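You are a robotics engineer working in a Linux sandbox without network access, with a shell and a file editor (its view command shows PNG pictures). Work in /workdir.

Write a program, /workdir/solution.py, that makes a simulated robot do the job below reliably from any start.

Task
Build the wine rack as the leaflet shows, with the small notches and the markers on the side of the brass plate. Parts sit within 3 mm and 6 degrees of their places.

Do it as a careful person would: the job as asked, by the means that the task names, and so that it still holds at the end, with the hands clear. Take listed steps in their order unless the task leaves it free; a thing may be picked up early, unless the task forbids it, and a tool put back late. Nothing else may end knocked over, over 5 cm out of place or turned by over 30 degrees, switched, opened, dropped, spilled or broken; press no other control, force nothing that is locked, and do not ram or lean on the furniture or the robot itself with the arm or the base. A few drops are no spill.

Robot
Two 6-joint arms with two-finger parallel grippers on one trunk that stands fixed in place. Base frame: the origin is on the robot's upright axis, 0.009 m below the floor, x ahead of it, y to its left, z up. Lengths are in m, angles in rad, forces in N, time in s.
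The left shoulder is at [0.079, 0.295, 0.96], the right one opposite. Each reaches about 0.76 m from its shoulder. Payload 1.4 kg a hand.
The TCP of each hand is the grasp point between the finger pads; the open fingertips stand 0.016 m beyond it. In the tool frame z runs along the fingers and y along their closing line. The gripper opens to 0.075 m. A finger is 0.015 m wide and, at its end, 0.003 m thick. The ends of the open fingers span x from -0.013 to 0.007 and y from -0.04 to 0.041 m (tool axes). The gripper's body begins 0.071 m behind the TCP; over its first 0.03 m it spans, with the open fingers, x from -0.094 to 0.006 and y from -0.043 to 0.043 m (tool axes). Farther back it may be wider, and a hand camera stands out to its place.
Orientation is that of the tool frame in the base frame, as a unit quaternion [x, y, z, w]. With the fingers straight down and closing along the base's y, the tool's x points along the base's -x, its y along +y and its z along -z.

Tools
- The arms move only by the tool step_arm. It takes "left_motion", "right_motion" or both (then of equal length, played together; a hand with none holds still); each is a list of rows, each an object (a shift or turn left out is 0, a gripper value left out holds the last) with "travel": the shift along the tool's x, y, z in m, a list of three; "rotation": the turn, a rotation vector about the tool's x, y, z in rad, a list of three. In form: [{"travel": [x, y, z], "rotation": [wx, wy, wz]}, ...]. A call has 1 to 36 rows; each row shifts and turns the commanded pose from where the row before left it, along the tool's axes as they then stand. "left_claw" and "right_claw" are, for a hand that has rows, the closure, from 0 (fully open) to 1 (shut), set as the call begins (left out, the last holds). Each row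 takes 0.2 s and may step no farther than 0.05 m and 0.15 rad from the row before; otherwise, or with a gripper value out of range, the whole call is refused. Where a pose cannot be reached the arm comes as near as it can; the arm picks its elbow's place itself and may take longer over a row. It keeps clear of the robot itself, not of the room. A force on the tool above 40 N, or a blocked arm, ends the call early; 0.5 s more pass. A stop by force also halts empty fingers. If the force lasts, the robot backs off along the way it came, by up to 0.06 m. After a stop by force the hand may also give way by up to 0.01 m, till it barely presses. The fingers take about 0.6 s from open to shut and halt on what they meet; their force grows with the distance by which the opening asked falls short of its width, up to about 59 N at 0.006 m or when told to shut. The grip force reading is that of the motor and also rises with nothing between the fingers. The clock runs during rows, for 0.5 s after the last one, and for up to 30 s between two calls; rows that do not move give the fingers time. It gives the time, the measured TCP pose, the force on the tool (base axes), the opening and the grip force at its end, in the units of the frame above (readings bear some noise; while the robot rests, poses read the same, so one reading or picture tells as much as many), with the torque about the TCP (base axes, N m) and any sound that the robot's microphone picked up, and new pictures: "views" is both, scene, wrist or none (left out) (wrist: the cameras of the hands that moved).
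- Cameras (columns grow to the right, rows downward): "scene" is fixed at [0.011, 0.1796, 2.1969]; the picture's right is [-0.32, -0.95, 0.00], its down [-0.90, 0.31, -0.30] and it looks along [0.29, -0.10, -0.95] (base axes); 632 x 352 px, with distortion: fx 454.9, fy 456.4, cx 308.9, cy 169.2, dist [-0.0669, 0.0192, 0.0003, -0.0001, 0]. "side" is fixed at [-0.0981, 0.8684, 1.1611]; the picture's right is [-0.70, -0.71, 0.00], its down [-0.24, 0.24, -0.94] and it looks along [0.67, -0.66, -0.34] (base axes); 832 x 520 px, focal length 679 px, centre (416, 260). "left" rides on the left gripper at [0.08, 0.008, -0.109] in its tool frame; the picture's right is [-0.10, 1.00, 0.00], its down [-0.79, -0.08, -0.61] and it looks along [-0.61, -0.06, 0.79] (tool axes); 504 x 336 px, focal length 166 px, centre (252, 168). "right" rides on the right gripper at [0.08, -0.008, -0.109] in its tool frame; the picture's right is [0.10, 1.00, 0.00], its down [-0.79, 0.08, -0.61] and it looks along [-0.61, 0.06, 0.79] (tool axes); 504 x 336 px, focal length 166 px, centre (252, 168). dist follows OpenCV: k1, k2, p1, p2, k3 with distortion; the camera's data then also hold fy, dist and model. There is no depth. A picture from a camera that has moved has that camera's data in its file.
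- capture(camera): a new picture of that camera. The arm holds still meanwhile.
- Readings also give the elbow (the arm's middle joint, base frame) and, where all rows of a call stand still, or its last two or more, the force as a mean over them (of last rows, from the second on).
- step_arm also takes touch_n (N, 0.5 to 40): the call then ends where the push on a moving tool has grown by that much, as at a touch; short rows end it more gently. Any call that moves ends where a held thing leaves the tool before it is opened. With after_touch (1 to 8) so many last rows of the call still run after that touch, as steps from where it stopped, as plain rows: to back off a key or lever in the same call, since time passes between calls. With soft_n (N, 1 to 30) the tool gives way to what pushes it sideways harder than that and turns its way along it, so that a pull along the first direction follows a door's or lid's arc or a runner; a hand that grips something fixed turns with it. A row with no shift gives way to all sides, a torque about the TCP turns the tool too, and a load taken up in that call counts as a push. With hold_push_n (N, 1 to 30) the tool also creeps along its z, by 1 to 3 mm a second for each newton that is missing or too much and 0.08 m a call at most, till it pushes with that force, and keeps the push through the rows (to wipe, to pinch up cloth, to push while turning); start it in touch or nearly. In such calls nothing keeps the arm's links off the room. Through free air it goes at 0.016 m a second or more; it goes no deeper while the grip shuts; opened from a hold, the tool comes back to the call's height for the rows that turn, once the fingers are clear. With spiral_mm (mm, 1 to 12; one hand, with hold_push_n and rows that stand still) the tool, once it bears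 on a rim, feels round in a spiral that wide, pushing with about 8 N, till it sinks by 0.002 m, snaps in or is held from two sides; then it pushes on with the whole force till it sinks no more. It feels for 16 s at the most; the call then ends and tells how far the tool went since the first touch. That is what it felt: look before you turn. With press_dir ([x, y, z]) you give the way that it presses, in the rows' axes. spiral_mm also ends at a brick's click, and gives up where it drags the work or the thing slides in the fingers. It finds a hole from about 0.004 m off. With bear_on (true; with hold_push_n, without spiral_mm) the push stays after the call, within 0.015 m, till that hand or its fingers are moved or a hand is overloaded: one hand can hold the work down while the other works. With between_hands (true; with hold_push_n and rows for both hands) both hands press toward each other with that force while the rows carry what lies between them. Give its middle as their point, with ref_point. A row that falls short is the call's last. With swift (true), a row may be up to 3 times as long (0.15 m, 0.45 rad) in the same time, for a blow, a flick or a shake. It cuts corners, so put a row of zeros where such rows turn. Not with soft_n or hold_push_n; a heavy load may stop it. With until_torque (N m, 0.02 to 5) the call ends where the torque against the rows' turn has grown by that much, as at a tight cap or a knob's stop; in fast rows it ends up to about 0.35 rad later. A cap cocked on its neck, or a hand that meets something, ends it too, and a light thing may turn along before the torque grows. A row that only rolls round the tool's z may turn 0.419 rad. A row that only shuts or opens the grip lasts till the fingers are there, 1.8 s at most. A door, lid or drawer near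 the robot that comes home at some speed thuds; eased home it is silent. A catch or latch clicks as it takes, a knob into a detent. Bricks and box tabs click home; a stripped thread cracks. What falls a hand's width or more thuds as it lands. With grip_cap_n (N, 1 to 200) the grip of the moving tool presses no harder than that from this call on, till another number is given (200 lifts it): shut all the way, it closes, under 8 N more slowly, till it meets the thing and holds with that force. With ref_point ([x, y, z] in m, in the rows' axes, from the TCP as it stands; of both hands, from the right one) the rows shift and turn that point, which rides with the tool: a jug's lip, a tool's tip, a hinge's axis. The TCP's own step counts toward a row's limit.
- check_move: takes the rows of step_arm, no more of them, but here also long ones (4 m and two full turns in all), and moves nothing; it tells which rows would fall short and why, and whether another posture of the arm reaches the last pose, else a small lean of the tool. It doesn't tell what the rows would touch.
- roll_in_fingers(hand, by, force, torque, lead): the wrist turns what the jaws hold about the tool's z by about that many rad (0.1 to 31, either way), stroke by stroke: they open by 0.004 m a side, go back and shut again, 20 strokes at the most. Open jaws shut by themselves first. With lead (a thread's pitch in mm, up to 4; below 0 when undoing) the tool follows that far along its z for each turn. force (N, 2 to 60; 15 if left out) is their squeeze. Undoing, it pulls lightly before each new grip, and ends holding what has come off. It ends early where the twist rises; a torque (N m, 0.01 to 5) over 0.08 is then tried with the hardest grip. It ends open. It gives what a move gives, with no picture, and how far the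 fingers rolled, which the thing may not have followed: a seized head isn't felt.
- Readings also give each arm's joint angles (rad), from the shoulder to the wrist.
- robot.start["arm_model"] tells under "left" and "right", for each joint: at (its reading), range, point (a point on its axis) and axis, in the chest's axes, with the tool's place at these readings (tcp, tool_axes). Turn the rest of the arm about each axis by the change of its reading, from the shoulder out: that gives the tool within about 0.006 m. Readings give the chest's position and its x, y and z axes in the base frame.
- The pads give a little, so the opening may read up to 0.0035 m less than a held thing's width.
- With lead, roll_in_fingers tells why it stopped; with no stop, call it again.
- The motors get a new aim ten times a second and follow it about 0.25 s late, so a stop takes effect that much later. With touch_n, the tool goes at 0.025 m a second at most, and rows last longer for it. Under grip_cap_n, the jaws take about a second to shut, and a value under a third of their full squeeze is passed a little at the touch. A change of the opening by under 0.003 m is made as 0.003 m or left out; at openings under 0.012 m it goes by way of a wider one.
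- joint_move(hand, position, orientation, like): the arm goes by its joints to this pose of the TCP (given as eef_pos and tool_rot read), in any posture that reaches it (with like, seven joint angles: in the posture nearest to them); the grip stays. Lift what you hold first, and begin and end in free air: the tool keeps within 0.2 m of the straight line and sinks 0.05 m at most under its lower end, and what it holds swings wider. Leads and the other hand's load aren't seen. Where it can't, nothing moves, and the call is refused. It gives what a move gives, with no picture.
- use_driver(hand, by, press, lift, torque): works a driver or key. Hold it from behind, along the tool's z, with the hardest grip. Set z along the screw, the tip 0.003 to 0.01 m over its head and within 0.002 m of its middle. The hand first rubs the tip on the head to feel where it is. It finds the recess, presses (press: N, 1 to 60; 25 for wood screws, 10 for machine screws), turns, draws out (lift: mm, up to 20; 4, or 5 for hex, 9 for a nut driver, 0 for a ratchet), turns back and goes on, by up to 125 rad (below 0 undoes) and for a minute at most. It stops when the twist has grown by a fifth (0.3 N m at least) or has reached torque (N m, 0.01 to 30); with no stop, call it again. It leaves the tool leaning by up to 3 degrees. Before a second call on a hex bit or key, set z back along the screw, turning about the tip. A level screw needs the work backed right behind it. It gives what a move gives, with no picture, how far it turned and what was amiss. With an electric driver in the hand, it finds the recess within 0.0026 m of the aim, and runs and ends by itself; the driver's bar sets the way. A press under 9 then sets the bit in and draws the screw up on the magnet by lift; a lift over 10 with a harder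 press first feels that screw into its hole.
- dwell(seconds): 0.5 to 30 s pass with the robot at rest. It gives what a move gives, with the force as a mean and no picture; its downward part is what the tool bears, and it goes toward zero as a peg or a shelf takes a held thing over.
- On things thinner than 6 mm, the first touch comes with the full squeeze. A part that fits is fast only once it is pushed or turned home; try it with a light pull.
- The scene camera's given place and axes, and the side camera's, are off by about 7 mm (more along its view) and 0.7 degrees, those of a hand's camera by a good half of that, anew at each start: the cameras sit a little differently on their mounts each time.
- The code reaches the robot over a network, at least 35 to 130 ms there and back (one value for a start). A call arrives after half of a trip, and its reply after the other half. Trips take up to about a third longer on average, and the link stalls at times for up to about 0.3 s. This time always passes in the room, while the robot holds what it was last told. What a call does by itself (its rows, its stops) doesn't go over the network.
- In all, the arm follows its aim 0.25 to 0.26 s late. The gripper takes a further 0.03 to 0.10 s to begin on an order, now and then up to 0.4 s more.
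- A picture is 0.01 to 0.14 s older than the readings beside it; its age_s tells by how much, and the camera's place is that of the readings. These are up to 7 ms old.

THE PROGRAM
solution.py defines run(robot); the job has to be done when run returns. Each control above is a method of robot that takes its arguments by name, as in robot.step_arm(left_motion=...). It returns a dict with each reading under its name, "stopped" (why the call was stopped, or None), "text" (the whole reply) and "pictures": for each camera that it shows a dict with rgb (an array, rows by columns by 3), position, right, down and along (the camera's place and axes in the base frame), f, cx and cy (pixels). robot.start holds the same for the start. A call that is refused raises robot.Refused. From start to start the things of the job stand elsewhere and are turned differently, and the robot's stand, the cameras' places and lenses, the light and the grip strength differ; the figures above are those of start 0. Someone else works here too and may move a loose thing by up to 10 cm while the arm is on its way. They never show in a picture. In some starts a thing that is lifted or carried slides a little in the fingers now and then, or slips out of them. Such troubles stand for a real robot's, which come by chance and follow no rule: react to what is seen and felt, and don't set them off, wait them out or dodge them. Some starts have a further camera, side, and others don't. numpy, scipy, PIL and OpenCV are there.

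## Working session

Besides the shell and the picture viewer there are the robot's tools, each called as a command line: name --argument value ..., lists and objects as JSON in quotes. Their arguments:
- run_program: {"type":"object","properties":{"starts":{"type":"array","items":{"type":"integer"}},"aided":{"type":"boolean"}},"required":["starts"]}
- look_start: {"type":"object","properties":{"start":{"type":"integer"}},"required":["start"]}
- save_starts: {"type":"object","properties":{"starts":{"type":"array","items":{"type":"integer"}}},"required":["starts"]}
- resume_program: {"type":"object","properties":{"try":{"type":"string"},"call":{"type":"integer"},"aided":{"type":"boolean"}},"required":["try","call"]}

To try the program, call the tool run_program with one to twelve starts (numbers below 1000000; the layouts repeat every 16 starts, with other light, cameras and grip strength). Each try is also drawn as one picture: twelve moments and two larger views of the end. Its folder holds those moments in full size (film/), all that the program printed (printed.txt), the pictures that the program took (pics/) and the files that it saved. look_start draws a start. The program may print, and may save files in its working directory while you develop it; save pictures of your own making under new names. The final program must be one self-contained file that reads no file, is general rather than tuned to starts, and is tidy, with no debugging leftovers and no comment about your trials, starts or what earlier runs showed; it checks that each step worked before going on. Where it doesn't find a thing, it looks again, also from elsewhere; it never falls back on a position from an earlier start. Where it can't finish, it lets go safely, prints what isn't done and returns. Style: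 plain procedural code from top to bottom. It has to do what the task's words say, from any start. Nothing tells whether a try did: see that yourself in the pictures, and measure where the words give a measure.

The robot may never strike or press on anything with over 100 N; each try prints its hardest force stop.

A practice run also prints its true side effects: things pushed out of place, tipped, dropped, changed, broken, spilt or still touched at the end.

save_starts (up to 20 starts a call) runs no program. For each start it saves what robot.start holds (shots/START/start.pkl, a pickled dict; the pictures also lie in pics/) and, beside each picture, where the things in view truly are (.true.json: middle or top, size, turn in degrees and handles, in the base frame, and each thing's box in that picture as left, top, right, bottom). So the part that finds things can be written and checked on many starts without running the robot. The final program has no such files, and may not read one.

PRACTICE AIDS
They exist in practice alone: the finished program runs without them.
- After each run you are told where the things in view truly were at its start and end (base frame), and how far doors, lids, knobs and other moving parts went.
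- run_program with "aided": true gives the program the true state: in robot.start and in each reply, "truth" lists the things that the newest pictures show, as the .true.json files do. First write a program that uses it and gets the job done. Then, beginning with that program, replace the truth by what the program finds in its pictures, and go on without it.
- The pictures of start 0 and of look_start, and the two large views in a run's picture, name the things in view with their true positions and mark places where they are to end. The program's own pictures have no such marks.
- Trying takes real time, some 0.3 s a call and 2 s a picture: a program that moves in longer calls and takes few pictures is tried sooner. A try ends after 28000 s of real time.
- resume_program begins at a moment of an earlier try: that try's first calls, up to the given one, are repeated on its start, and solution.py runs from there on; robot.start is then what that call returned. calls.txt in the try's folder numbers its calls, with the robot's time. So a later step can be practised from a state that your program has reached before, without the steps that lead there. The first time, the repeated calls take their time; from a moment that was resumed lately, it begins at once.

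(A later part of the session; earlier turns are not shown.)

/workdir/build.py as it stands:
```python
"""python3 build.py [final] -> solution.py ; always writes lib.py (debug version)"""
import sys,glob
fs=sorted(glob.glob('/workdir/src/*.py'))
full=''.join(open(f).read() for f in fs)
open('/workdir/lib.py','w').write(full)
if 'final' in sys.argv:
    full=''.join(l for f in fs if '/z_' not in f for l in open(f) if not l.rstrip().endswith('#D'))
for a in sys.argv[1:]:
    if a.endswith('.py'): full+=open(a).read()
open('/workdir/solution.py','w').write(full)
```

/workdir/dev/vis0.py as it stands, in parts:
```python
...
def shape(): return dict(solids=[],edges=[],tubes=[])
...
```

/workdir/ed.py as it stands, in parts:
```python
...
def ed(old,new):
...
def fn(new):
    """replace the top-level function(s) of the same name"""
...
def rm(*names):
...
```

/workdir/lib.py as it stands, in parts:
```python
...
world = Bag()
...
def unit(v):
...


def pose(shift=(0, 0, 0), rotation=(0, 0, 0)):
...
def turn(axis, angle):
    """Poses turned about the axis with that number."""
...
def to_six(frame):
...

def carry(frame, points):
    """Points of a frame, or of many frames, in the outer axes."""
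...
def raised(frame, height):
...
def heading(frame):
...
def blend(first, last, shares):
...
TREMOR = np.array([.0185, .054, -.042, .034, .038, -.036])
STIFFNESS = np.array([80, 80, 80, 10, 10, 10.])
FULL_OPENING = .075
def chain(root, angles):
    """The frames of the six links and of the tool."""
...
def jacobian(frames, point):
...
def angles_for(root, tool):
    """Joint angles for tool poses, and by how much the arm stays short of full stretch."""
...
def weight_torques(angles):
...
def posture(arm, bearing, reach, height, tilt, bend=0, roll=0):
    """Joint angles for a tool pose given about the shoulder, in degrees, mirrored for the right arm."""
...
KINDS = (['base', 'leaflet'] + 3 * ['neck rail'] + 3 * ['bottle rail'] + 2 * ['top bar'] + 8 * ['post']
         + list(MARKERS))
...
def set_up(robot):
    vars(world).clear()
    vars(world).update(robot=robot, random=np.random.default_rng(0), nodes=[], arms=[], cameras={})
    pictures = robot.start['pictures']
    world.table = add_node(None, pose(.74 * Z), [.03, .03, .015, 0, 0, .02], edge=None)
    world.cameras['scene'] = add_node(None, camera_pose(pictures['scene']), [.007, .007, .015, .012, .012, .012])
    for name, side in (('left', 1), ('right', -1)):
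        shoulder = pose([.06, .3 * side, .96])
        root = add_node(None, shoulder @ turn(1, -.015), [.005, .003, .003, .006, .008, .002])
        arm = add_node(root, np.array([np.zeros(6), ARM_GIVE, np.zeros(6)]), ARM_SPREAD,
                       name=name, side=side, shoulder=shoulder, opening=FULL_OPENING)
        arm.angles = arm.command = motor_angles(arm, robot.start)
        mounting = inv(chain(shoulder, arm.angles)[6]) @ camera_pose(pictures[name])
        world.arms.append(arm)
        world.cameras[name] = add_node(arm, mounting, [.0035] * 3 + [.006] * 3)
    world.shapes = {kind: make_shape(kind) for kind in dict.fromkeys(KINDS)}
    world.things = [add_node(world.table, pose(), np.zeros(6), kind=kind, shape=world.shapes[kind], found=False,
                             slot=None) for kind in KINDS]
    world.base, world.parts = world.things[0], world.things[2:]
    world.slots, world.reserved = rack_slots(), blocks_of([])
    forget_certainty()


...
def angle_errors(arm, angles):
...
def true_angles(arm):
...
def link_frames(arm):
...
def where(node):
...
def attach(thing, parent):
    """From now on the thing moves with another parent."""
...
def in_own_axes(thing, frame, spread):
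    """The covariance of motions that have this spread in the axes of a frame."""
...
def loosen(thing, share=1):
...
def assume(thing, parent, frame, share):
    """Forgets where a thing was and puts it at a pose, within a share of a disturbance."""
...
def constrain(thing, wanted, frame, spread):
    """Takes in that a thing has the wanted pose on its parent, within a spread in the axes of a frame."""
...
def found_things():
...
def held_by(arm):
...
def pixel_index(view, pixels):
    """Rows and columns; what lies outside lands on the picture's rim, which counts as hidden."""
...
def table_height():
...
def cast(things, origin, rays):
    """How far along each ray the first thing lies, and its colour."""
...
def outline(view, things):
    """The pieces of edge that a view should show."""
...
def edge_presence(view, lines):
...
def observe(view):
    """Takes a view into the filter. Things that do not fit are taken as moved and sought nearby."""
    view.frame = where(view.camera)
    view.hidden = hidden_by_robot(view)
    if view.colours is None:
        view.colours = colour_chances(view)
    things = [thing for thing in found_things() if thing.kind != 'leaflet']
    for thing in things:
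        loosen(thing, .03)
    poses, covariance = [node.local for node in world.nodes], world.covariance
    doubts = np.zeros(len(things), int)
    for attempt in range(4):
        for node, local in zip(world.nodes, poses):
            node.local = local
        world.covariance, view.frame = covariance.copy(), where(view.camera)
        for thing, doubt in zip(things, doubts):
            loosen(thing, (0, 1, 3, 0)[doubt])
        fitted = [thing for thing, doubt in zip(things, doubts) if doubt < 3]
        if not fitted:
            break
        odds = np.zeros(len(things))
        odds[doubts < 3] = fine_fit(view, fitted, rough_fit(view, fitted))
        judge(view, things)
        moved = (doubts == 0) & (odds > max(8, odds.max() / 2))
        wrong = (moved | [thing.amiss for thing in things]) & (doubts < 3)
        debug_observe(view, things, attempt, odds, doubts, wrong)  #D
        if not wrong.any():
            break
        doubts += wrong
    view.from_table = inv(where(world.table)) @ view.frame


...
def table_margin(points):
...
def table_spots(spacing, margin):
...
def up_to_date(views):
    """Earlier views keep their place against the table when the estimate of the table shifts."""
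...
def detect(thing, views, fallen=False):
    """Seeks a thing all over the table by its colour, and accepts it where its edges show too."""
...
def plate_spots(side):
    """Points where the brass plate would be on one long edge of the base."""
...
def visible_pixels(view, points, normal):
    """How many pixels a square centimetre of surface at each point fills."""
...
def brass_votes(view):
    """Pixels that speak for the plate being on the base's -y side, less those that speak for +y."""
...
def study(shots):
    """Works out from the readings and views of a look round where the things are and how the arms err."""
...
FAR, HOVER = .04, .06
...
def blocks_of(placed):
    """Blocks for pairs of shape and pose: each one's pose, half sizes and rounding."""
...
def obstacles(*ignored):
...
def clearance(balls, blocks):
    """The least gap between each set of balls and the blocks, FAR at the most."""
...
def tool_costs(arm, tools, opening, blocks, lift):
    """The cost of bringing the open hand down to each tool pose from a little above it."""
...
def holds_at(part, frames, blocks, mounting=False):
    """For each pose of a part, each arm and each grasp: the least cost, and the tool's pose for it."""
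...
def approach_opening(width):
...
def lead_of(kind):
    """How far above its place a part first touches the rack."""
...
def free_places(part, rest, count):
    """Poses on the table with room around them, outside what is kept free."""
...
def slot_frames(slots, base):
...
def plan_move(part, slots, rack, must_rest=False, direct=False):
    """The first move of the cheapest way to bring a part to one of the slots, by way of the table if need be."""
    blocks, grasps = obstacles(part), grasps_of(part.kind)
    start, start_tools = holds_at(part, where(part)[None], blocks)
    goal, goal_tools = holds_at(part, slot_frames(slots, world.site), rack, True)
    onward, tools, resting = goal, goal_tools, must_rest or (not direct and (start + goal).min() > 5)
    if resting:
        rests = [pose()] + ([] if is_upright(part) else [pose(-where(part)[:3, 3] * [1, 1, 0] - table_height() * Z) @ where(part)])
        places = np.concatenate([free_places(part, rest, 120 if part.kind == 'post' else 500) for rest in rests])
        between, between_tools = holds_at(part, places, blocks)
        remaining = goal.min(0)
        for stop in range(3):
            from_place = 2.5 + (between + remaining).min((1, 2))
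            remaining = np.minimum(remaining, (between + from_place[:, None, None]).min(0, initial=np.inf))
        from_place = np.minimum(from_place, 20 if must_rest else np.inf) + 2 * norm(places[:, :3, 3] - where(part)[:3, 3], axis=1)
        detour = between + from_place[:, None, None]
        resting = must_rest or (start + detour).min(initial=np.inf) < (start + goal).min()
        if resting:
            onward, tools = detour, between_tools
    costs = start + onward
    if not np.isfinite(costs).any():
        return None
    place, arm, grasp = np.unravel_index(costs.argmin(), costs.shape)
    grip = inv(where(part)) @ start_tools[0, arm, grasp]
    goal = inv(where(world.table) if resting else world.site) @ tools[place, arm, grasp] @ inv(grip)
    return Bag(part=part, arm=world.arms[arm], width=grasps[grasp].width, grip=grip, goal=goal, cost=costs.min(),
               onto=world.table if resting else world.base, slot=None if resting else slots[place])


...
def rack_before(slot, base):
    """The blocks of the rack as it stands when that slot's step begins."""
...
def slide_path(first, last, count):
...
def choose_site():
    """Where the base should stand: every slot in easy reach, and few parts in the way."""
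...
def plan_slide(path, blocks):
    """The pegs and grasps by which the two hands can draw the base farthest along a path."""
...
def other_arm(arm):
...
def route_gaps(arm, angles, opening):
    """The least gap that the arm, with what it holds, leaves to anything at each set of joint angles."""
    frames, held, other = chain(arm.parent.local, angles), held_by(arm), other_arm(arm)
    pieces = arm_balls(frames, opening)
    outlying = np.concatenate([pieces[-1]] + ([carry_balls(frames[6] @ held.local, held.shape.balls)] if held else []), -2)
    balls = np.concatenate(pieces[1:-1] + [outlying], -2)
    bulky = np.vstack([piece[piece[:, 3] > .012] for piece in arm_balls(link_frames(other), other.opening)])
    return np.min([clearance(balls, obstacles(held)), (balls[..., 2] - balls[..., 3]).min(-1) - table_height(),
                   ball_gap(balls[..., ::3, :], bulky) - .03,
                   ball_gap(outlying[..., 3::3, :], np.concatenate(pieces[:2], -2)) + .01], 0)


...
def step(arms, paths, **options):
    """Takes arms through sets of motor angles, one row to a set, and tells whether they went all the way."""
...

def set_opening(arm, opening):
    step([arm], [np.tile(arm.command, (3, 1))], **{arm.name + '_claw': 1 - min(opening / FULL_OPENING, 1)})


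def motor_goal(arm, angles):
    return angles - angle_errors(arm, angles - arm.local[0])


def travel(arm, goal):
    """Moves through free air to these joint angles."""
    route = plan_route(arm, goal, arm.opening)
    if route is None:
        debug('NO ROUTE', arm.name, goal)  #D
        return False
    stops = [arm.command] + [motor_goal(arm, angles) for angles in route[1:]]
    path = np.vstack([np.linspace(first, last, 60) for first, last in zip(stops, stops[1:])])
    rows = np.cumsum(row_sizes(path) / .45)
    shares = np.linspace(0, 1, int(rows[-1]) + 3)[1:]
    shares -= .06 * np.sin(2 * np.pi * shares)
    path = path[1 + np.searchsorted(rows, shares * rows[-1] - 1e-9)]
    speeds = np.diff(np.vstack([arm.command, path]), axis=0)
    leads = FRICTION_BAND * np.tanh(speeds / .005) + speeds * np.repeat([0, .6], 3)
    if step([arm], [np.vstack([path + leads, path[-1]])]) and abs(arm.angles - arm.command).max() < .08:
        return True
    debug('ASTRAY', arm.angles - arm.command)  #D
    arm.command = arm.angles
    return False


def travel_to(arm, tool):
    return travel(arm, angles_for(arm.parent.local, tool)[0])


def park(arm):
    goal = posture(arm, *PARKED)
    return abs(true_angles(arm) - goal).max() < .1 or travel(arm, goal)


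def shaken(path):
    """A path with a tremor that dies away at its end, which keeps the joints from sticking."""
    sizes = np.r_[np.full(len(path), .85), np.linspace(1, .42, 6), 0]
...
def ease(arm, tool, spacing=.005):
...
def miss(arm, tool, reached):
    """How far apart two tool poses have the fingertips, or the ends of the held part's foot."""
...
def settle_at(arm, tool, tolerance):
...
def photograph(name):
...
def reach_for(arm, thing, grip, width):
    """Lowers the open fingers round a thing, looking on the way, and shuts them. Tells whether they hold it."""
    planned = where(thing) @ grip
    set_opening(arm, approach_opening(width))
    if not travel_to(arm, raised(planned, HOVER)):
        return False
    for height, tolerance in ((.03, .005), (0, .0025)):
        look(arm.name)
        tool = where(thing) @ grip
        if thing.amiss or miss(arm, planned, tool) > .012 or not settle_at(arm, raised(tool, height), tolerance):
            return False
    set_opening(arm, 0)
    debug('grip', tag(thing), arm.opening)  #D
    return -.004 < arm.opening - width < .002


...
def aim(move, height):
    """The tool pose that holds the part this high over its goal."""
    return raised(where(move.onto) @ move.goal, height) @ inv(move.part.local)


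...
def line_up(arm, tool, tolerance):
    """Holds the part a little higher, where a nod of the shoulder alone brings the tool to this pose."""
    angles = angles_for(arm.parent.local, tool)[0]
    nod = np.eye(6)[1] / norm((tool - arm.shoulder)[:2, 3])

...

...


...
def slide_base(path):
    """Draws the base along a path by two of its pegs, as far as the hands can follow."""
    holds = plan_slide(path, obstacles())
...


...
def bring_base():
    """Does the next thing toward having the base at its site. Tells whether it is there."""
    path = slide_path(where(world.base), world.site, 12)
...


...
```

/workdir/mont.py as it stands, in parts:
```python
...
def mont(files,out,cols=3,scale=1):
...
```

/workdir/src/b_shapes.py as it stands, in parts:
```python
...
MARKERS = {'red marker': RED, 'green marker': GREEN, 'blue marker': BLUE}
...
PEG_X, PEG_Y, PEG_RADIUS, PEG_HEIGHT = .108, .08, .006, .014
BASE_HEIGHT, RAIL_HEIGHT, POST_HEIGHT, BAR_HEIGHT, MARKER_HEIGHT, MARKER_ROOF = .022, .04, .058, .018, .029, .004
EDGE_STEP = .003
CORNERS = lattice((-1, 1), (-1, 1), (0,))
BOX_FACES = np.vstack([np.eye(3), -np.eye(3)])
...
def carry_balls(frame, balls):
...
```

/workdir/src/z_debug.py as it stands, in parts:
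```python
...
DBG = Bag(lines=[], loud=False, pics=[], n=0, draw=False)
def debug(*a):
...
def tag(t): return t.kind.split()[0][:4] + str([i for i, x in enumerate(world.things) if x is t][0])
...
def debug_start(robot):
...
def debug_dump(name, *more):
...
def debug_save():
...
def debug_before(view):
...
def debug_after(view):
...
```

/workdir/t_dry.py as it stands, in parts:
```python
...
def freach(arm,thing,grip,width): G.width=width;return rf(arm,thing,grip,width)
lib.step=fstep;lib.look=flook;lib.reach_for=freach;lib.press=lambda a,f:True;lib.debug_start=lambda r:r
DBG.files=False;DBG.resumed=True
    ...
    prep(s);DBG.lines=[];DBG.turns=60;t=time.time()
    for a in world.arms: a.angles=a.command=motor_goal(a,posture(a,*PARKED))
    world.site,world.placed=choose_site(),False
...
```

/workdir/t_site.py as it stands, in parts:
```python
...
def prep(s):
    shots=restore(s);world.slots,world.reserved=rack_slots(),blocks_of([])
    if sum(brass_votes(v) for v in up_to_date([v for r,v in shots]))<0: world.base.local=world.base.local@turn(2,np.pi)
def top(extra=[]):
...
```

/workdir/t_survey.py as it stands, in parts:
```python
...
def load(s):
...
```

View /workdir/v/a.png

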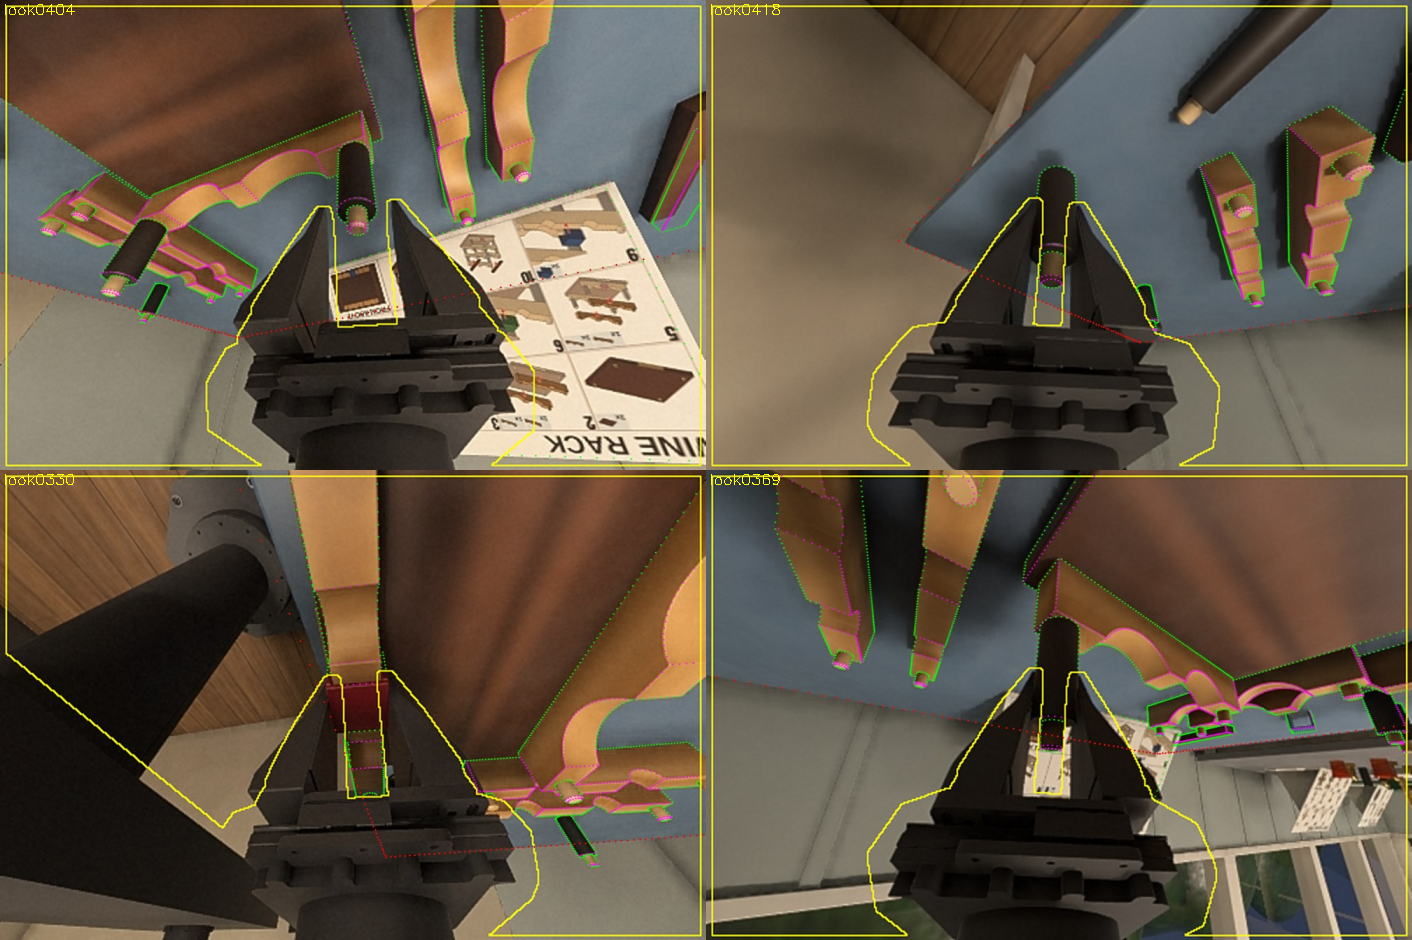

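```bash
cd /workdir
cat > src/h_act.py <<'EOF'


# ---------------------------------------------------------------- handling parts

def reach_for(arm, thing, grip, width):
    """Lowers the open fingers round a thing, looking on the way, and shuts them. Tells whether they hold it."""
    planned = where(thing) @ grip
    set_opening(arm, approach_opening(width))
    if not travel_to(arm, raised(planned, HOVER)):
        return False
    for height, tolerance in ((.03, .005), (0, .0025)):
        look(arm.name)
        thing.misses += thing.amiss
        tool = where(thing) @ grip
        if doubtful_things() or miss(arm, planned, tool) > .012 or not settle_at(arm, raised(tool, height), tolerance):
            break
    else:
        set_opening(arm, 0)
        debug('grip', tag(thing), arm.opening)  #D
        if -.004 < arm.opening - width < .002:
            return True
        set_opening(arm, approach_opening(max(width, arm.opening)))
        thing.misses = 2
    ease(arm, raised(planned, HOVER))
    return False


def pick_up(move):
    arm, part = move.arm, move.part
    if not reach_for(arm, part, move.grip, move.width):
        return False
    attach(part, arm)
    world.covariance[part.span, part.span] += in_own_axes(part, where(arm), [.0005, .004, .0005, .03, .005, .03])
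    constrain(part, where(arm) @ inv(move.grip), where(arm), [1, .0003, 1, .005, 1, .005])
    part.slot = None
    withdraw(arm, HOVER)
    return still_holds(arm)


def still_holds(arm):
    """Looks whether the part is in the fingers, and where."""
    part = held_by(arm)
    if arm.opening < .008:
        attach(part, world.table)
        part.found, part.misses = False, 2
        debug('DROPPED', tag(part))  #D
        return False
    look(arm.name)
    return not part.amiss


def aim(move, height):
    """The tool pose that holds the part this high over its goal."""
    return raised(where(move.onto) @ move.goal, height) @ inv(move.part.local)


def height_over_goal(move):
    ends = np.outer((-.9, .9), X) * move.part.shape.high
    return (carry(where(move.part), ends) - carry(where(move.onto) @ move.goal, ends))[:, 2].max()


def let_go(arm, onto):
    ease(arm, where(arm))
    part = held_by(arm)
    attach(part, onto)
    loosen(part, .3)
    set_opening(arm, approach_opening(arm.opening))


def withdraw(arm, height):
    """Lifts the hand straight up, by as much of the height as the arm reaches."""
    tools = raised(where(arm), np.linspace(height, 0, 13))
    ease(arm, tools[(angles_for(arm.parent.local, tools)[1] > .001).argmax()], .007)


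def set_down(move):
    arm, part = move.arm, move.part
    if not (travel_to(arm, aim(move, HOVER)) and (still_holds(arm) or part.found)):
        return False
    if not settle_at(arm, aim(move, .008), .005) or not press(arm, aim(move, -.002), 2):
        return False
    debug('down', 1000 * height_over_goal(move))  #D
    let_go(arm, world.table)
    constrain(part, where(world.table) @ move.goal, pose(where(part)[:3, 3]), [1, 1, .0002, .002, .002, 1])
    withdraw(arm, HOVER)
    look(arm.name)
    return not part.amiss


def line_up(arm, tool, tolerance):
    """Holds the part a little higher, where a nod of the shoulder alone brings the tool to this pose."""
    angles = angles_for(arm.parent.local, tool)[0]
    nod = np.eye(6)[1] / norm((tool - arm.shoulder)[:2, 3])

    def is_close(leeway):
        arc = chain(arm.parent.local, true_angles(arm) + np.outer(np.arange(.001, .012, .0003), nod))[6]
        return miss(arm, tool, arc).min() < leeway * tolerance

    return settle(arm, chain(arm.parent.local, angles - .0065 * nod)[6], is_close)


def nod_down(move, height):
    """Lowers the part by the shoulder alone, while friction keeps the other joints exactly as they are."""
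    arm = move.arm
    reach = norm((where(arm) - arm.shoulder)[:2, 3])
    for surplus in (.02, .033, .046):
        if height_over_goal(move) < height + .002:
            break
        nod = (height_over_goal(move) - height) / reach + surplus + (arm.angles - arm.command - arm.sag)[1]
        if not step([arm], [arm.command + np.outer(np.linspace(.4, 1, 4), np.eye(6)[1] * nod)]):
            return False
    return True


def engage(move):
    """Starts the held part onto its pegs or its rail, and tells whether it sank."""
    arm, lead = move.arm, lead_of(move.part.kind)
    for attempt in range(7):
        offset = turn(2, 2.4 * attempt)[:3, 0] * (.0018 if attempt > 1 else 0)
        if not (line_up(arm, aim(move, lead), .004) and still_holds(arm)
                and line_up(arm, pose(offset) @ aim(move, lead - .0007), .001)):
            return False
        debug('above', 1000 * to_six(inv(where(move.onto) @ move.goal) @ where(move.part)))  #D
        if not nod_down(move, lead - .004):
            return False
        debug('nodded', 1000 * to_six(inv(where(move.onto) @ move.goal) @ where(move.part)))  #D
        for force in (3, 7):
            if not press(arm, aim(move, lead - .01), force):
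                return False
            debug('pressed', force, 1000 * to_six(inv(where(move.onto) @ move.goal) @ where(move.part)))  #D
            if height_over_goal(move) < lead - .005:
                return True
        debug('BLOCKED', attempt)  #D
        withdraw(arm, .008)
    return False


def push_home(move):
    for force in (6, 10, 15, 20):
        if not (press(move.arm, aim(move, -.001), force) and still_holds(move.arm)):
            return False
        debug('pressed', force, 1000 * to_six(inv(where(move.onto) @ move.goal) @ where(move.part)))  #D
        if height_over_goal(move) < .0012 + force / 20000:
            return True
    return False


def mount(move):
    arm, part, lift = move.arm, move.part, lead_of(move.part.kind) + .025
    if not (travel_to(arm, aim(move, lift)) and still_holds(arm)):
        return False
    if not (engage(move) and push_home(move)):
        withdraw(arm, lift)
        return False
    let_go(arm, world.base)
    part.slot = move.slot
    slide = .01 if part.kind in MARKERS else .0004
    constrain(part, where(world.base) @ move.goal, where(part), [slide, .0004, .0003, .004, .004, .004])
    withdraw(arm, HOVER)
    look(arm.name)
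    debug('MOUNTED', tag(part), 1000 * to_six(inv(move.goal) @ part.local), part.match)  #D
    part.misses += part.amiss
    return not part.amiss


def carry_out(move):
    debug('MOVE', tag(move.part), move.arm.name, 'slot' if move.slot else 'table', move.cost, (where(move.onto) @ move.goal)[:3, 3])  #D
    park(other_arm(move.arm))
    if not (pick_up(move) and (mount(move) if move.slot else set_down(move))):
        debug('FAILED', tag(move.part))  #D
        move.part.failures += 1


def put_aside(arm):
    """Sets a part that could not be mounted on the table, as it is held."""
    part = held_by(arm)
    debug('ASIDE', tag(part))  #D
    if still_holds(arm) or part.found:
        places = free_places(part, nearest_rest(part), 600)
        costs = tool_costs(arm, places @ inv(part.local), approach_opening(arm.opening), obstacles(part), HOVER)
        if np.isfinite(costs).any():
            set_down(Bag(arm=arm, part=part, onto=world.table, goal=inv(where(world.table)) @ places[costs.argmin()]))


def slide_base(path):
    """Draws the base along a path by two of its pegs, as far as the hands can follow."""
    holds = plan_slide(path, obstacles())
    count = min(hold.steps for hold in holds) if holds else 0
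    debug('SLIDE', holds and [(hold.peg, int(hold.steps), round(hold.cost)) for hold in holds])  #D
    if count < 3:
        return False
    if all(reach_for(arm, world.base, hold.local, 2 * PEG_RADIUS) for arm, hold in zip(world.arms, holds)):
        grips = [inv(where(world.base)) @ where(arm) for arm in world.arms]
        frames = slide_path(where(world.base), path[count - 1], 29)
        paths = [np.array([command_for(arm, angles) for angles in angles_for(arm.parent.local, frames @ grip)[0]])
                 for arm, grip in zip(world.arms, grips)]
        if step(world.arms, [shaken(path) for path in paths]):
            debug('lag', [np.round(1000 * (arm.angles - arm.command)) for arm in world.arms])  #D
            step(world.arms, [shaken(np.linspace(arm.command, 2 * arm.command - arm.angles, 6)) for arm in world.arms])
        for arm in world.arms:
            ease(arm, where(arm))
        before = np.array([(where(world.base) @ grip)[:3, 3] for grip in grips]) * [1, 1, 0]
        after = np.array([where(arm)[:3, 3] for arm in world.arms]) * [1, 1, 0]
        swing = np.arctan2(*(after[1] - after[0])[1::-1]) - np.arctan2(*(before[1] - before[0])[1::-1])
        assume(world.base, world.table, pose(after.mean(0), swing * Z) @ pose(-before.mean(0)) @ where(world.base), 1)
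    for arm in world.arms:
        if arm.opening < .02:
            set_opening(arm, approach_opening(arm.opening))
            withdraw(arm, HOVER)
            look(arm.name)
    debug('slid', to_six(inv(world.site) @ where(world.base)))  #D
    return True
EOF
cat > src/i_run.py <<'EOF'


# ---------------------------------------------------------------- the job

LOOKOUTS = [(30, .3, .03, 20, 0, 0), (5, .42, .05, 35, 0, 15), (0, .3, 0, 5, -10, -60), (-35, .4, .03, 30, 0, 0),
            (-50, .29, 0, 5, 15, 50)]


def look_round():
    """Finds the things, and turns the base's axes so that the brass plate is on their -y side."""
    for arm in world.arms:
        park(arm)
    shots = [photograph('scene')]
    for arm in world.arms:
        for lookout in LOOKOUTS:
            travel(arm, posture(arm, *lookout))
            shots.append(photograph(arm.name))
        park(arm)
    study(shots)
    for thing in world.things:
        thing.misses = 0 if thing.found else 2
    if not (world.base.found or seek(world.base)):
        raise RuntimeError('the base was not found')
    votes = sum(brass_votes(view) for view in up_to_date([view for reply, view in shots]))
    for side in (-1, 1, -1, 1):
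        if abs(votes) < 30:
            votes += sum(brass_votes(view) for view in look_at(plate_spots(side).mean(0), [], .001))
    debug('brass', votes)  #D
    if votes < 0:
        assume(world.base, world.table, where(world.base) @ turn(2, np.pi), .3)


def look_at(spot, earlier, size):
    """Views a spot from close by and from a new side. Gives the view in a list, which is empty if there is none."""
    options = []
    for arm in world.arms:
        angles = world.random.uniform([-1.3, -.3, -.8, -1.9, -.7, -1.6], [1.3, 1.1, .9, -.25, .7, 1.6], (4000, 6))
        cameras = chain(arm.parent.local, angles)[6] @ world.cameras[arm.name].local
        eyes, local = cameras[:, :3, 3], carry(inv(cameras), spot[None])[:, 0]
        costs = 12 * abs(norm(local, axis=1) - .17 - size) + 4 * norm(unit(local) - unit(Z - .35 * Y), axis=1)
        for view in earlier:
            costs += 2 * np.exp(-4 * norm(unit(eyes - spot) - unit(view.frame[:3, 3] - spot), axis=1) ** 2)
        best = np.argsort(costs + 9 * (table_margin(eyes) < -.08))[:60]
        for index in best[route_gaps(arm, angles[best], arm.opening) > .035]:
            ray = spot - eyes[index]
            if cast(found_things(), eyes[index], ray[None])[0][0] > 1 - size / norm(ray):
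                options.append((costs[index], arm, angles[index]))
    for cost, arm, angles in sorted(options, key=lambda option: option[0])[:3]:
        if park(other_arm(arm)) and travel(arm, angles):
            return [look(arm.name)]
    return []


def least_seen_spot(views, near):
    spots = table_spots(.03, .01) + .012 * Z
    seen = sum(np.minimum(visible_pixels(view, spots, Z), 20) for view in up_to_date(views))
    return spots[(seen + 60 * norm(spots - near, axis=1) + 10 * world.random.random(len(spots))).argmin()]


def middle_of(thing):
    return carry(where(thing), thing.shape.middle)[0]


def seek(thing):
    """Looks again for a thing that did not show where it was expected, from above and from close by."""
    debug('SEEK', tag(thing), thing.found)  #D
    before, last_seen, size, views = where(thing), middle_of(thing), norm(thing.shape.high) / 2 + .015, []
    for attempt in range(2 if thing.found else 0):
        views += look_at(last_seen, views, size)
        if thing.shown > 10 and not thing.amiss:
            thing.misses = 0
            return True
    thing.found, thing.slot = False, None
    for arm in world.arms:
        park(arm)
    views.append(look('scene'))
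    spots = len(views[1:]) * [last_seen]
    for attempt in range(9):
        if detect(thing, views, fallen=True) and sum(norm(spot - middle_of(thing)) < .04 for spot in spots) > 1:
            break
        spots.append(middle_of(thing) if thing.found else least_seen_spot(views, last_seen))
        thing.found = False
        views += look_at(spots[-1], views, size)
    if thing is world.base and thing.found and where(thing)[:3, 0] @ before[:3, 0] < 0:
        assume(thing, world.table, where(thing) @ turn(2, np.pi), .5)
    thing.misses = 0
    debug('SOUGHT', tag(thing), thing.found, to_six(where(thing)))  #D
    return thing.found


def doubtful_things():
    """The things that views have failed to show, other than those that carry the rack."""
    done = max([part.slot.step for part in world.parts if part.slot], default=0)
    return [thing for thing in world.things if thing.misses > 1 and (not thing.slot or thing.slot.step == done)]


def loose_parts():
    return [part for part in world.parts if part.found and not part.slot]


def vacant_slots(kind=None):
    return [slot for slot in world.slots
            if kind in (None, slot.kind) and not any(part.slot is slot for part in world.parts)]


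def clear_away(parts):
    """Moves the first of these parts that can be moved to a free place."""
    for part in parts:
        slots = vacant_slots(part.kind)
        move = plan_move(part, slots[-4:], rack_before(slots[-1], world.site), must_rest=True)
        if move:
            carry_out(move)
            return True
    return False


def is_in_the_way(part, margin):
    """Whether the base would push a part, or the growing rack would shut it off."""
    if clearance(carry_balls(where(part), part.shape.balls), world.reserved) < margin:
        return True
    rack = rack_before(vacant_slots(part.kind)[-1], world.site)
    return holds_at(part, where(part)[None], rack)[0].min() > 2 + holds_at(part, where(part)[None], blocks_of([]))[0].min()


def bring_base():
    """Does the next thing toward having the base at its site. Tells whether it is there."""
    path = slide_path(where(world.base), world.site, 12)
    world.reserved = blocks_of([(world.base.shape, frame) for frame in path])
    if norm(to_six(inv(world.site) @ where(world.base)) * np.repeat([1, .15], 3)) < .025 or world.base.failures > 4:
        return True
    margin = .02 + .005 * world.base.failures
    if not clear_away([part for part in loose_parts() if part.failures < 4 and is_in_the_way(part, margin)]):
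        slide_base(path)
        world.base.failures += 1
    return False


def mount_next():
    """Does the next thing toward filling a slot of the current step, the farthest first."""
    world.site = where(world.base)
    world.reserved = blocks_of([(world.base.shape, world.site)])
    slots = [slot for slot in vacant_slots() if slot.step == vacant_slots()[0].step]
    slot = max(slots, key=lambda slot: (world.site @ slot.local)[0, 3])
    parts = [part for part in loose_parts() if part.kind == slot.kind]
    for direct in (True, False):
        moves = [plan_move(part, [slot], obstacles(part), direct=direct) for part in parts]
        moves = [move for move in moves if move and (move.cost < 5 or not direct)]
        if moves:
            return carry_out(min(moves, key=lambda move: move.cost + move.part.failures))
    if any(seek(part) for part in world.parts if part.kind == slot.kind and not part.found):
        return None
    wanted = blocks_of([(part.shape, where(part)) for part in parts])
    if not clear_away([part for part in loose_parts() if clearance(carry_balls(where(part), part.shape.balls), wanted) < FAR]):
        raise RuntimeError(f'no {slot.kind} can be brought to the rack')


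def build(robot):
    if not DBG.resumed:  #D
        set_up(robot)
        look_round()
        world.site, world.placed = choose_site(), False
    for action in range(DBG.turns):
        debug_save()  #D
        holders = [arm for arm in world.arms if held_by(arm)]
        if holders:
            put_aside(holders[0])
        elif doubtful_things():
            seek(doubtful_things()[0])
        elif not world.placed:
            world.placed = bring_base()
        elif vacant_slots():
            mount_next()
        else:
            break


def run(robot):
    robot = debug_start(robot)  #D
    try:
        build(robot)
    except RuntimeError as trouble:
        print('Stopped:', trouble)
    debug_save()  #D
    for arm in world.arms:
        park(arm)
    print('Not mounted: ' + ', '.join(slot.kind for slot in vacant_slots()) if vacant_slots() else 'The rack is built.')
EOF
python3 - <<'EOF'
from ed import *
ed(".029, .004\n",".029, .003\n")
ed("shoulder=shoulder, opening=FULL_OPENING)","shoulder=shoulder, opening=FULL_OPENING, sag=np.zeros(6))")
ed("slot=None) for kind in KINDS]","slot=None, misses=0, failures=0, shown=0, amiss=False) for kind in KINDS]")
rm('relax')
ed("""def motor_goal(arm, angles):
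    return angles - angle_errors(arm, angles - arm.local[0])""","""def command_for(arm, angles):
    return angles - angle_errors(arm, angles - arm.local[0]) - arm.sag""")
ed("    stops = [arm.command] + [motor_goal(","    arm.sag = .4 * arm.sag\n    stops = [arm.command] + [command_for(")
fn('''def set_opening(arm, opening):
    if abs(opening - arm.opening) > .003:
        step([arm], [np.tile(arm.command, (4, 1))], **{arm.name + '_claw': 1 - min(opening / FULL_OPENING, 1)})


def shaken(path):
    """A path with a tremor that dies away at its end, which keeps the joints from sticking."""
    sizes = np.r_[np.full(len(path), .85), np.linspace(1, .42, 6), 0] * (-1) ** np.arange(len(path) + 7)[::-1]
    tremor = TREMOR * (1 + .04 * abs(weight_torques(path[-1])))
    return np.vstack([path, np.tile(path[-1], (7, 1))]) + np.outer(sizes, tremor)


def straight_path(arm, tool, spacing):
    first, last = chain(arm.shoulder, np.array([arm.command, command_for(arm, angles_for(arm.parent.local, tool)[0])]))[6]
    count = int(norm(to_six(inv(first) @ last) * np.repeat([1, .1], 3)) / spacing) + 2
    return angles_for(arm.shoulder, blend(first, last, np.linspace(0, 1, count)[1:]))[0]


def settle(arm, tool, is_close):
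    """Brings the hand to a pose in free air, learning by how much the arm trails its command."""
    for attempt in range(12):
        if is_close(1 + attempt / 10):
            break
        if not ease(arm, tool) or miss(arm, tool, where(arm)) > .015:
            return False
        debug('   settle', round(1000 * miss(arm, tool, where(arm)), 1), np.round(1000 * (arm.angles - arm.command - arm.sag)), np.round(1000 * arm.sag))  #D
        arm.sag = np.clip(arm.sag + (arm.angles - arm.command - arm.sag) * max(1 / (1.8 + attempt), .25), -.035, .035)
    return True


def press(arm, tool, force):
    """Goes toward a pose and bears down with about that force, by leading each soft joint by its share."""
    frames = link_frames(arm)
    lead = -force * jacobian(frames, frames[6][:3, 3])[2] / STIFFNESS
    goal = command_for(arm, angles_for(arm.parent.local, tool)[0]) + lead
    return step([arm], [shaken(np.linspace(arm.command, goal, 7)[1:])])


def look(name):
    view = photograph(name)[1]
    debug_before(view)  #D
    observe(view)
    debug_after(view)  #D
    for thing in found_things():
        if thing.shown > 10:
            thing.misses = thing.amiss * (thing.misses + (2 if thing.shown > 25 and thing.match + thing.tinted < .5 else .6))
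    return view


def is_upright(thing):
    return where(thing)[2, 2] > .9


def nearest_rest(part):
    """The way to lie on the table, with the middle over the origin, that is closest to how a part is turned."""
    up = where(part)[2, :3]
    faces = np.array([Z, unit(up * [1, 1, 0])]) if part.kind == 'post' else BOX_FACES
    face = faces[(faces @ up).argmax()]
    way = pose(rotation=unit(np.cross(face, Z) + 1e-9 * X) * np.arccos(face[2]))
    points = carry(way, np.vstack([part.shape.edges[:, :3], 0 * Z]))
    return pose(-np.r_[carry(way, part.shape.middle)[0, :2], points[:, 2].min()]) @ way


def judge(view, things):
    """Notes for each thing how much of its outline should show, and how well edges and colours bear it out."""
    lines = outline(view, things)
    signs = np.array([edge_presence(view, lines),
                      view.colours[(lines.colours, *pixel_index(view, lines.pixels - 2.5 * lines.normals))]])
    for thing in things:
        members = [index for index, other in enumerate(things) if other is thing or other.parent is thing]
        weights = lines.weights * lines.rim * np.isin(lines.owners, members)
        thing.shown = weights.sum()
        thing.match, thing.tinted = signs @ weights / (thing.shown + 1e-9)
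        thing.amiss = thing.shown > 10 and thing.match + .4 * thing.tinted < .62
''')
rm('is_upright')
ed("""        rests = [pose()] + ([] if is_upright(part) else [pose(-where(part)[:3, 3] * [1, 1, 0] - table_height() * Z) @ where(part)])
""","""        rests = [pose()] + ([] if where(part)[2, 2] > .9 else [nearest_rest(part)])
""")
ed("between, between_tools = holds_at(part, places, blocks)","between, between_tools = holds_at(part, places, [np.concatenate(pair) for pair in zip(blocks, rack)])")
ed("""        moved = (doubts == 0) & (odds > max(8, odds.max() / 2))
        wrong = (moved | [thing.amiss for thing in things]) & (doubts < 3)
""","""        matches, amiss = np.array([thing.match for thing in things]), np.array([thing.amiss for thing in things])
        needed = np.where(doubts > 0, needed, np.where(amiss, np.maximum(matches + .2, .62), matches - .05))
        moved = (doubts == 0) & (odds > max(8, odds.max() / 2))
        wrong = (moved | amiss | (matches < needed)) & (doubts < 3)
""")
ed("    doubts = np.zeros(len(things), int)\n","    doubts, needed = np.zeros(len(things), int), np.zeros(len(things))\n")
ed("(balls[..., 2] - balls[..., 3]).min(-1) - table_height(),\n","(balls[..., 2] - balls[..., 3]).min(-1) - table_height() - .045,\n")
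ed("    costs = start + onward\n","    costs = start + onward + min(part.failures, 3) * .5 * world.random.random(start.shape)\n")
EOF
sed -i 's/motor_goal/command_for/; s/lib.press=lambda a,f:True/lib.press=lambda a,t,f:lib.ease(a,t);lib.nod_down=lambda m,h:True/; /ROW TOO LONG.,norm/d; s/,.TOO LONG.,/,"FAILED",/' t_dry.py
sed -i 's/^    if sum(brass_votes/    for a in world.arms: a.sag=np.zeros(6)\n    for t in world.things: t.misses=t.failures=0\n&/' t_site.py
python3 build.py; (python3 t_dry.py 16 17 18 19 20 21 22 23 > v/o1.txt &  python3 t_dry.py 24 25 26 27 28 29 30 31 > v/o2.txt; wait); cat v/o1.txt v/o2.txt | grep -v "rack is built"
```

```text
added nearest_rest
16 9s vacant 0 {'MOVE': 25, ' table ': 6, 'SLIDE': 1, 'NO ROUTE': 0, 'FAILED': 0, 'EXC': 0}
17 9s vacant 0 {'MOVE': 25, ' table ': 6, 'SLIDE': 1, 'NO ROUTE': 0, 'FAILED': 0, 'EXC': 0}
Stopped: no top bar can be brought to the rack
Not mounted: top bar
18 11s vacant 1 {'MOVE': 25, ' table ': 7, 'SLIDE': 1, 'NO ROUTE': 0, 'FAILED': 0, 'EXC': 0}
Stopped: no top bar can be brought to the rack
Not mounted: top bar
19 15s vacant 1 {'MOVE': 25, ' table ': 7, 'SLIDE': 1, 'NO ROUTE': 3, 'FAILED': 1, 'EXC': 0}
Not mounted: neck rail, bottle rail, blue marker, top bar, top bar
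20 50s vacant 5 {'MOVE': 28, ' table ': 13, 'SLIDE': 1, 'NO ROUTE': 32, 'FAILED': 1, 'EXC': 0}
21 9s vacant 0 {'MOVE': 23, ' table ': 4, 'SLIDE': 1, 'NO ROUTE': 0, 'FAILED': 0, 'EXC': 0}
Stopped: no top bar can be brought to the rack
Not mounted: top bar
22 28s vacant 1 {'MOVE': 35, ' table ': 17, 'SLIDE': 1, 'NO ROUTE': 4, 'FAILED': 4, 'EXC': 0}
23 11s vacant 0 {'MOVE': 28, ' table ': 9, 'SLIDE': 1, 'NO ROUTE': 0, 'FAILED': 0, 'EXC': 0}
24 9s vacant 0 {'MOVE': 24, ' table ': 5, 'SLIDE': 1, 'NO ROUTE': 0, 'FAILED': 0, 'EXC': 0}
25 9s vacant 0 {'MOVE': 22, ' table ': 3, 'SLIDE': 1, 'NO ROUTE': 0, 'FAILED': 0, 'EXC': 0}
Stopped: no blue marker can be brought to the rack
Not mounted: blue marker, top bar, top bar
26 10s vacant 3 {'MOVE': 21, ' table ': 5, 'SLIDE': 2, 'NO ROUTE': 0, 'FAILED': 0, 'EXC': 0}
Not mounted: neck rail, bottle rail, blue marker, top bar, top bar
27 16s vacant 5 {'MOVE': 58, ' table ': 11, 'SLIDE': 1, 'NO ROUTE': 33, 'FAILED': 33, 'EXC': 0}
Stopped: no blue marker can be brought to the rack
Not mounted: blue marker, top bar, top bar
28 7s vacant 3 {'MOVE': 19, ' table ': 3, 'SLIDE': 1, 'NO ROUTE': 0, 'FAILED': 0, 'EXC': 0}
29 11s vacant 0 {'MOVE': 25, ' table ': 6, 'SLIDE': 1, 'NO ROUTE': 0, 'FAILED': 0, 'EXC': 0}
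Stopped: no top bar can be brought to the rack
Not mounted: top bar
30 13s vacant 1 {'MOVE': 25, ' table ': 7, 'SLIDE': 1, 'NO ROUTE': 0, 'FAILED': 0, 'EXC': 0}
Stopped: no green marker can be brought to the rack
Not mounted: green marker, post, post, post, post, neck rail, bottle rail, blue marker, top bar, top bar
31 6s vacant 10 {'MOVE': 12, ' table ': 3, 'SLIDE': 1, 'NO ROUTE': 0, 'FAILED': 0, 'EXC': 0}
```

```bash
cd /workdir && cat >> t_dry.py <<'EOF'
    debug_dump(f'v/end{s}.pkl')
EOF
cat > t_end.py <<'EOF'
from t_dry import *
ims=[]
for s in map(int,sys.argv[1:]):
    vars(world).update(pickle.load(open(f'v/end{s}.pkl','rb')));ims.append(top())
    sl=[x for x in vacant_slots() if x.step==vacant_slots()[0].step];slot=max(sl,key=lambda slot:(world.site@slot.local)[0,3])
    for p in loose_parts():
        if p.kind==slot.kind:
            st=holds_at(p,where(p)[None],obstacles(p))[0];fr=holds_at(p,where(p)[None],blocks_of([]))[0];g=holds_at(p,slot_frames([slot],world.site),obstacles(p),True)[0]
            print(s,tag(p),where(p)[:3,3],np.degrees(heading(where(p))).round(),'start',st.min(2),'free',fr.min(2),'goal',g.min(2))
mont(ims,'v/a.png',3,.9)
EOF
(python3 t_dry.py 18 19 20 22 > v/o1.txt &  python3 t_dry.py 26 27 28 30 31 > v/o2.txt; wait); python3 t_end.py 18 19 20 22 26 27 28 30 31; grep -m1 -B4 "NO ROUTE" v/dry{19,20,22,27}.txt | cut -c1-120
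```

```text
18 top9 [0.761 0.498 0.744] -173.0 start [[inf inf]] free [[inf inf]] goal [[0.52  inf]]
19 top8 [ 0.62  -0.388  0.743] -107.0 start [[inf inf]] free [[inf inf]] goal [[0.56  inf]]
20 bott5 [0.51  0.04  0.793] 150.0 start [[0.277 1.107]] free [[0.277 1.107]] goal [[  inf 0.994]]
22 top9 [0.673 0.501 0.731] -79.0 start [[inf inf]] free [[inf inf]] goal [[  inf 0.522]]
26 blue20 [0.637 0.209 0.746] 56.0 start [[inf inf]] free [[1.113   inf]] goal [[0.869 1.056]]
27 bott7 [0.47  0.06  0.742] 150.0 start [[0.33  1.296]] free [[0.273 1.078]] goal [[  inf 1.092]]
28 blue20 [ 0.253 -0.075  0.735] 32.0 start [[inf inf]] free [[0.363 0.274]] goal [[0.902 1.03 ]]
30 top9 [0.724 0.524 0.738] -79.0 start [[inf inf]] free [[inf inf]] goal [[0.472   inf]]
31 gree19 [0.239 0.401 0.746] -17.0 start [[inf inf]] free [[0.277   inf]] goal [[0.723 0.914]]
v/dry19.txt-[0] MOVE top9 right table 9.062 [ 0.52  -0.19   0.743]
v/dry19.txt-[0]    settle 0.1 [0. 0. 0. 0. 0. 0.] [0. 0. 0. 0. 0. 0.]
v/dry19.txt-[0]    settle 0.1 [0. 0. 0. 0. 0. 0.] [0. 0. 0. 0. 0. 0.]
v/dry19.txt-[0] grip top9 0.024
v/dry19.txt:[0] NO ROUTE right [ 0.129  0.545  0.205 -1.01   0.23   0.682]
--
v/dry20.txt-[0] MOVE bott5 right slot 2.404 [ 0.514 -0.162  0.951]
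v/dry20.txt-[0]    settle 0 [0. 0. 0. 0. 0. 0.] [0. 0. 0. 0. 0. 0.]
v/dry20.txt-[0]    settle 0 [0. 0. 0. 0. 0. 0.] [0. 0. 0. 0. 0. 0.]
v/dry20.txt-[0] grip bott5 0.024
v/dry20.txt:[0] NO ROUTE right [ 0.033  0.639 -0.539 -0.213  0.558 -1.793]
--
v/dry22.txt-[0] MOVE top8 right table 8.808 [0.48  0.16  0.731]
v/dry22.txt-[0]    settle 0.1 [0. 0. 0. 0. 0. 0.] [0. 0. 0. 0. 0. 0.]
v/dry22.txt-[0]    settle 0.1 [0. 0. 0. 0. 0. 0.] [0. 0. 0. 0. 0. 0.]
v/dry22.txt-[0] grip top8 0.024
v/dry22.txt:[0] NO ROUTE right [ 1.023  1.17  -0.779 -0.768 -0.582 -0.937]
--
v/dry27.txt-[0] pressed 6 [ 0.   0.  -1.   0.1 -0.1 -0. ]
v/dry27.txt-[0] MOUNTED post15 [ 0.   0.  -0.1 -0.   0.   0. ] 1
v/dry27.txt-[0] STATE real 22s cpu 22s
v/dry27.txt-[0] MOVE post12 right slot 1.06 [ 0.457 -0.242  0.903]
v/dry27.txt:[0] NO ROUTE right [ 0.966  0.851 -0.369 -1.001 -0.218 -0.375]
```

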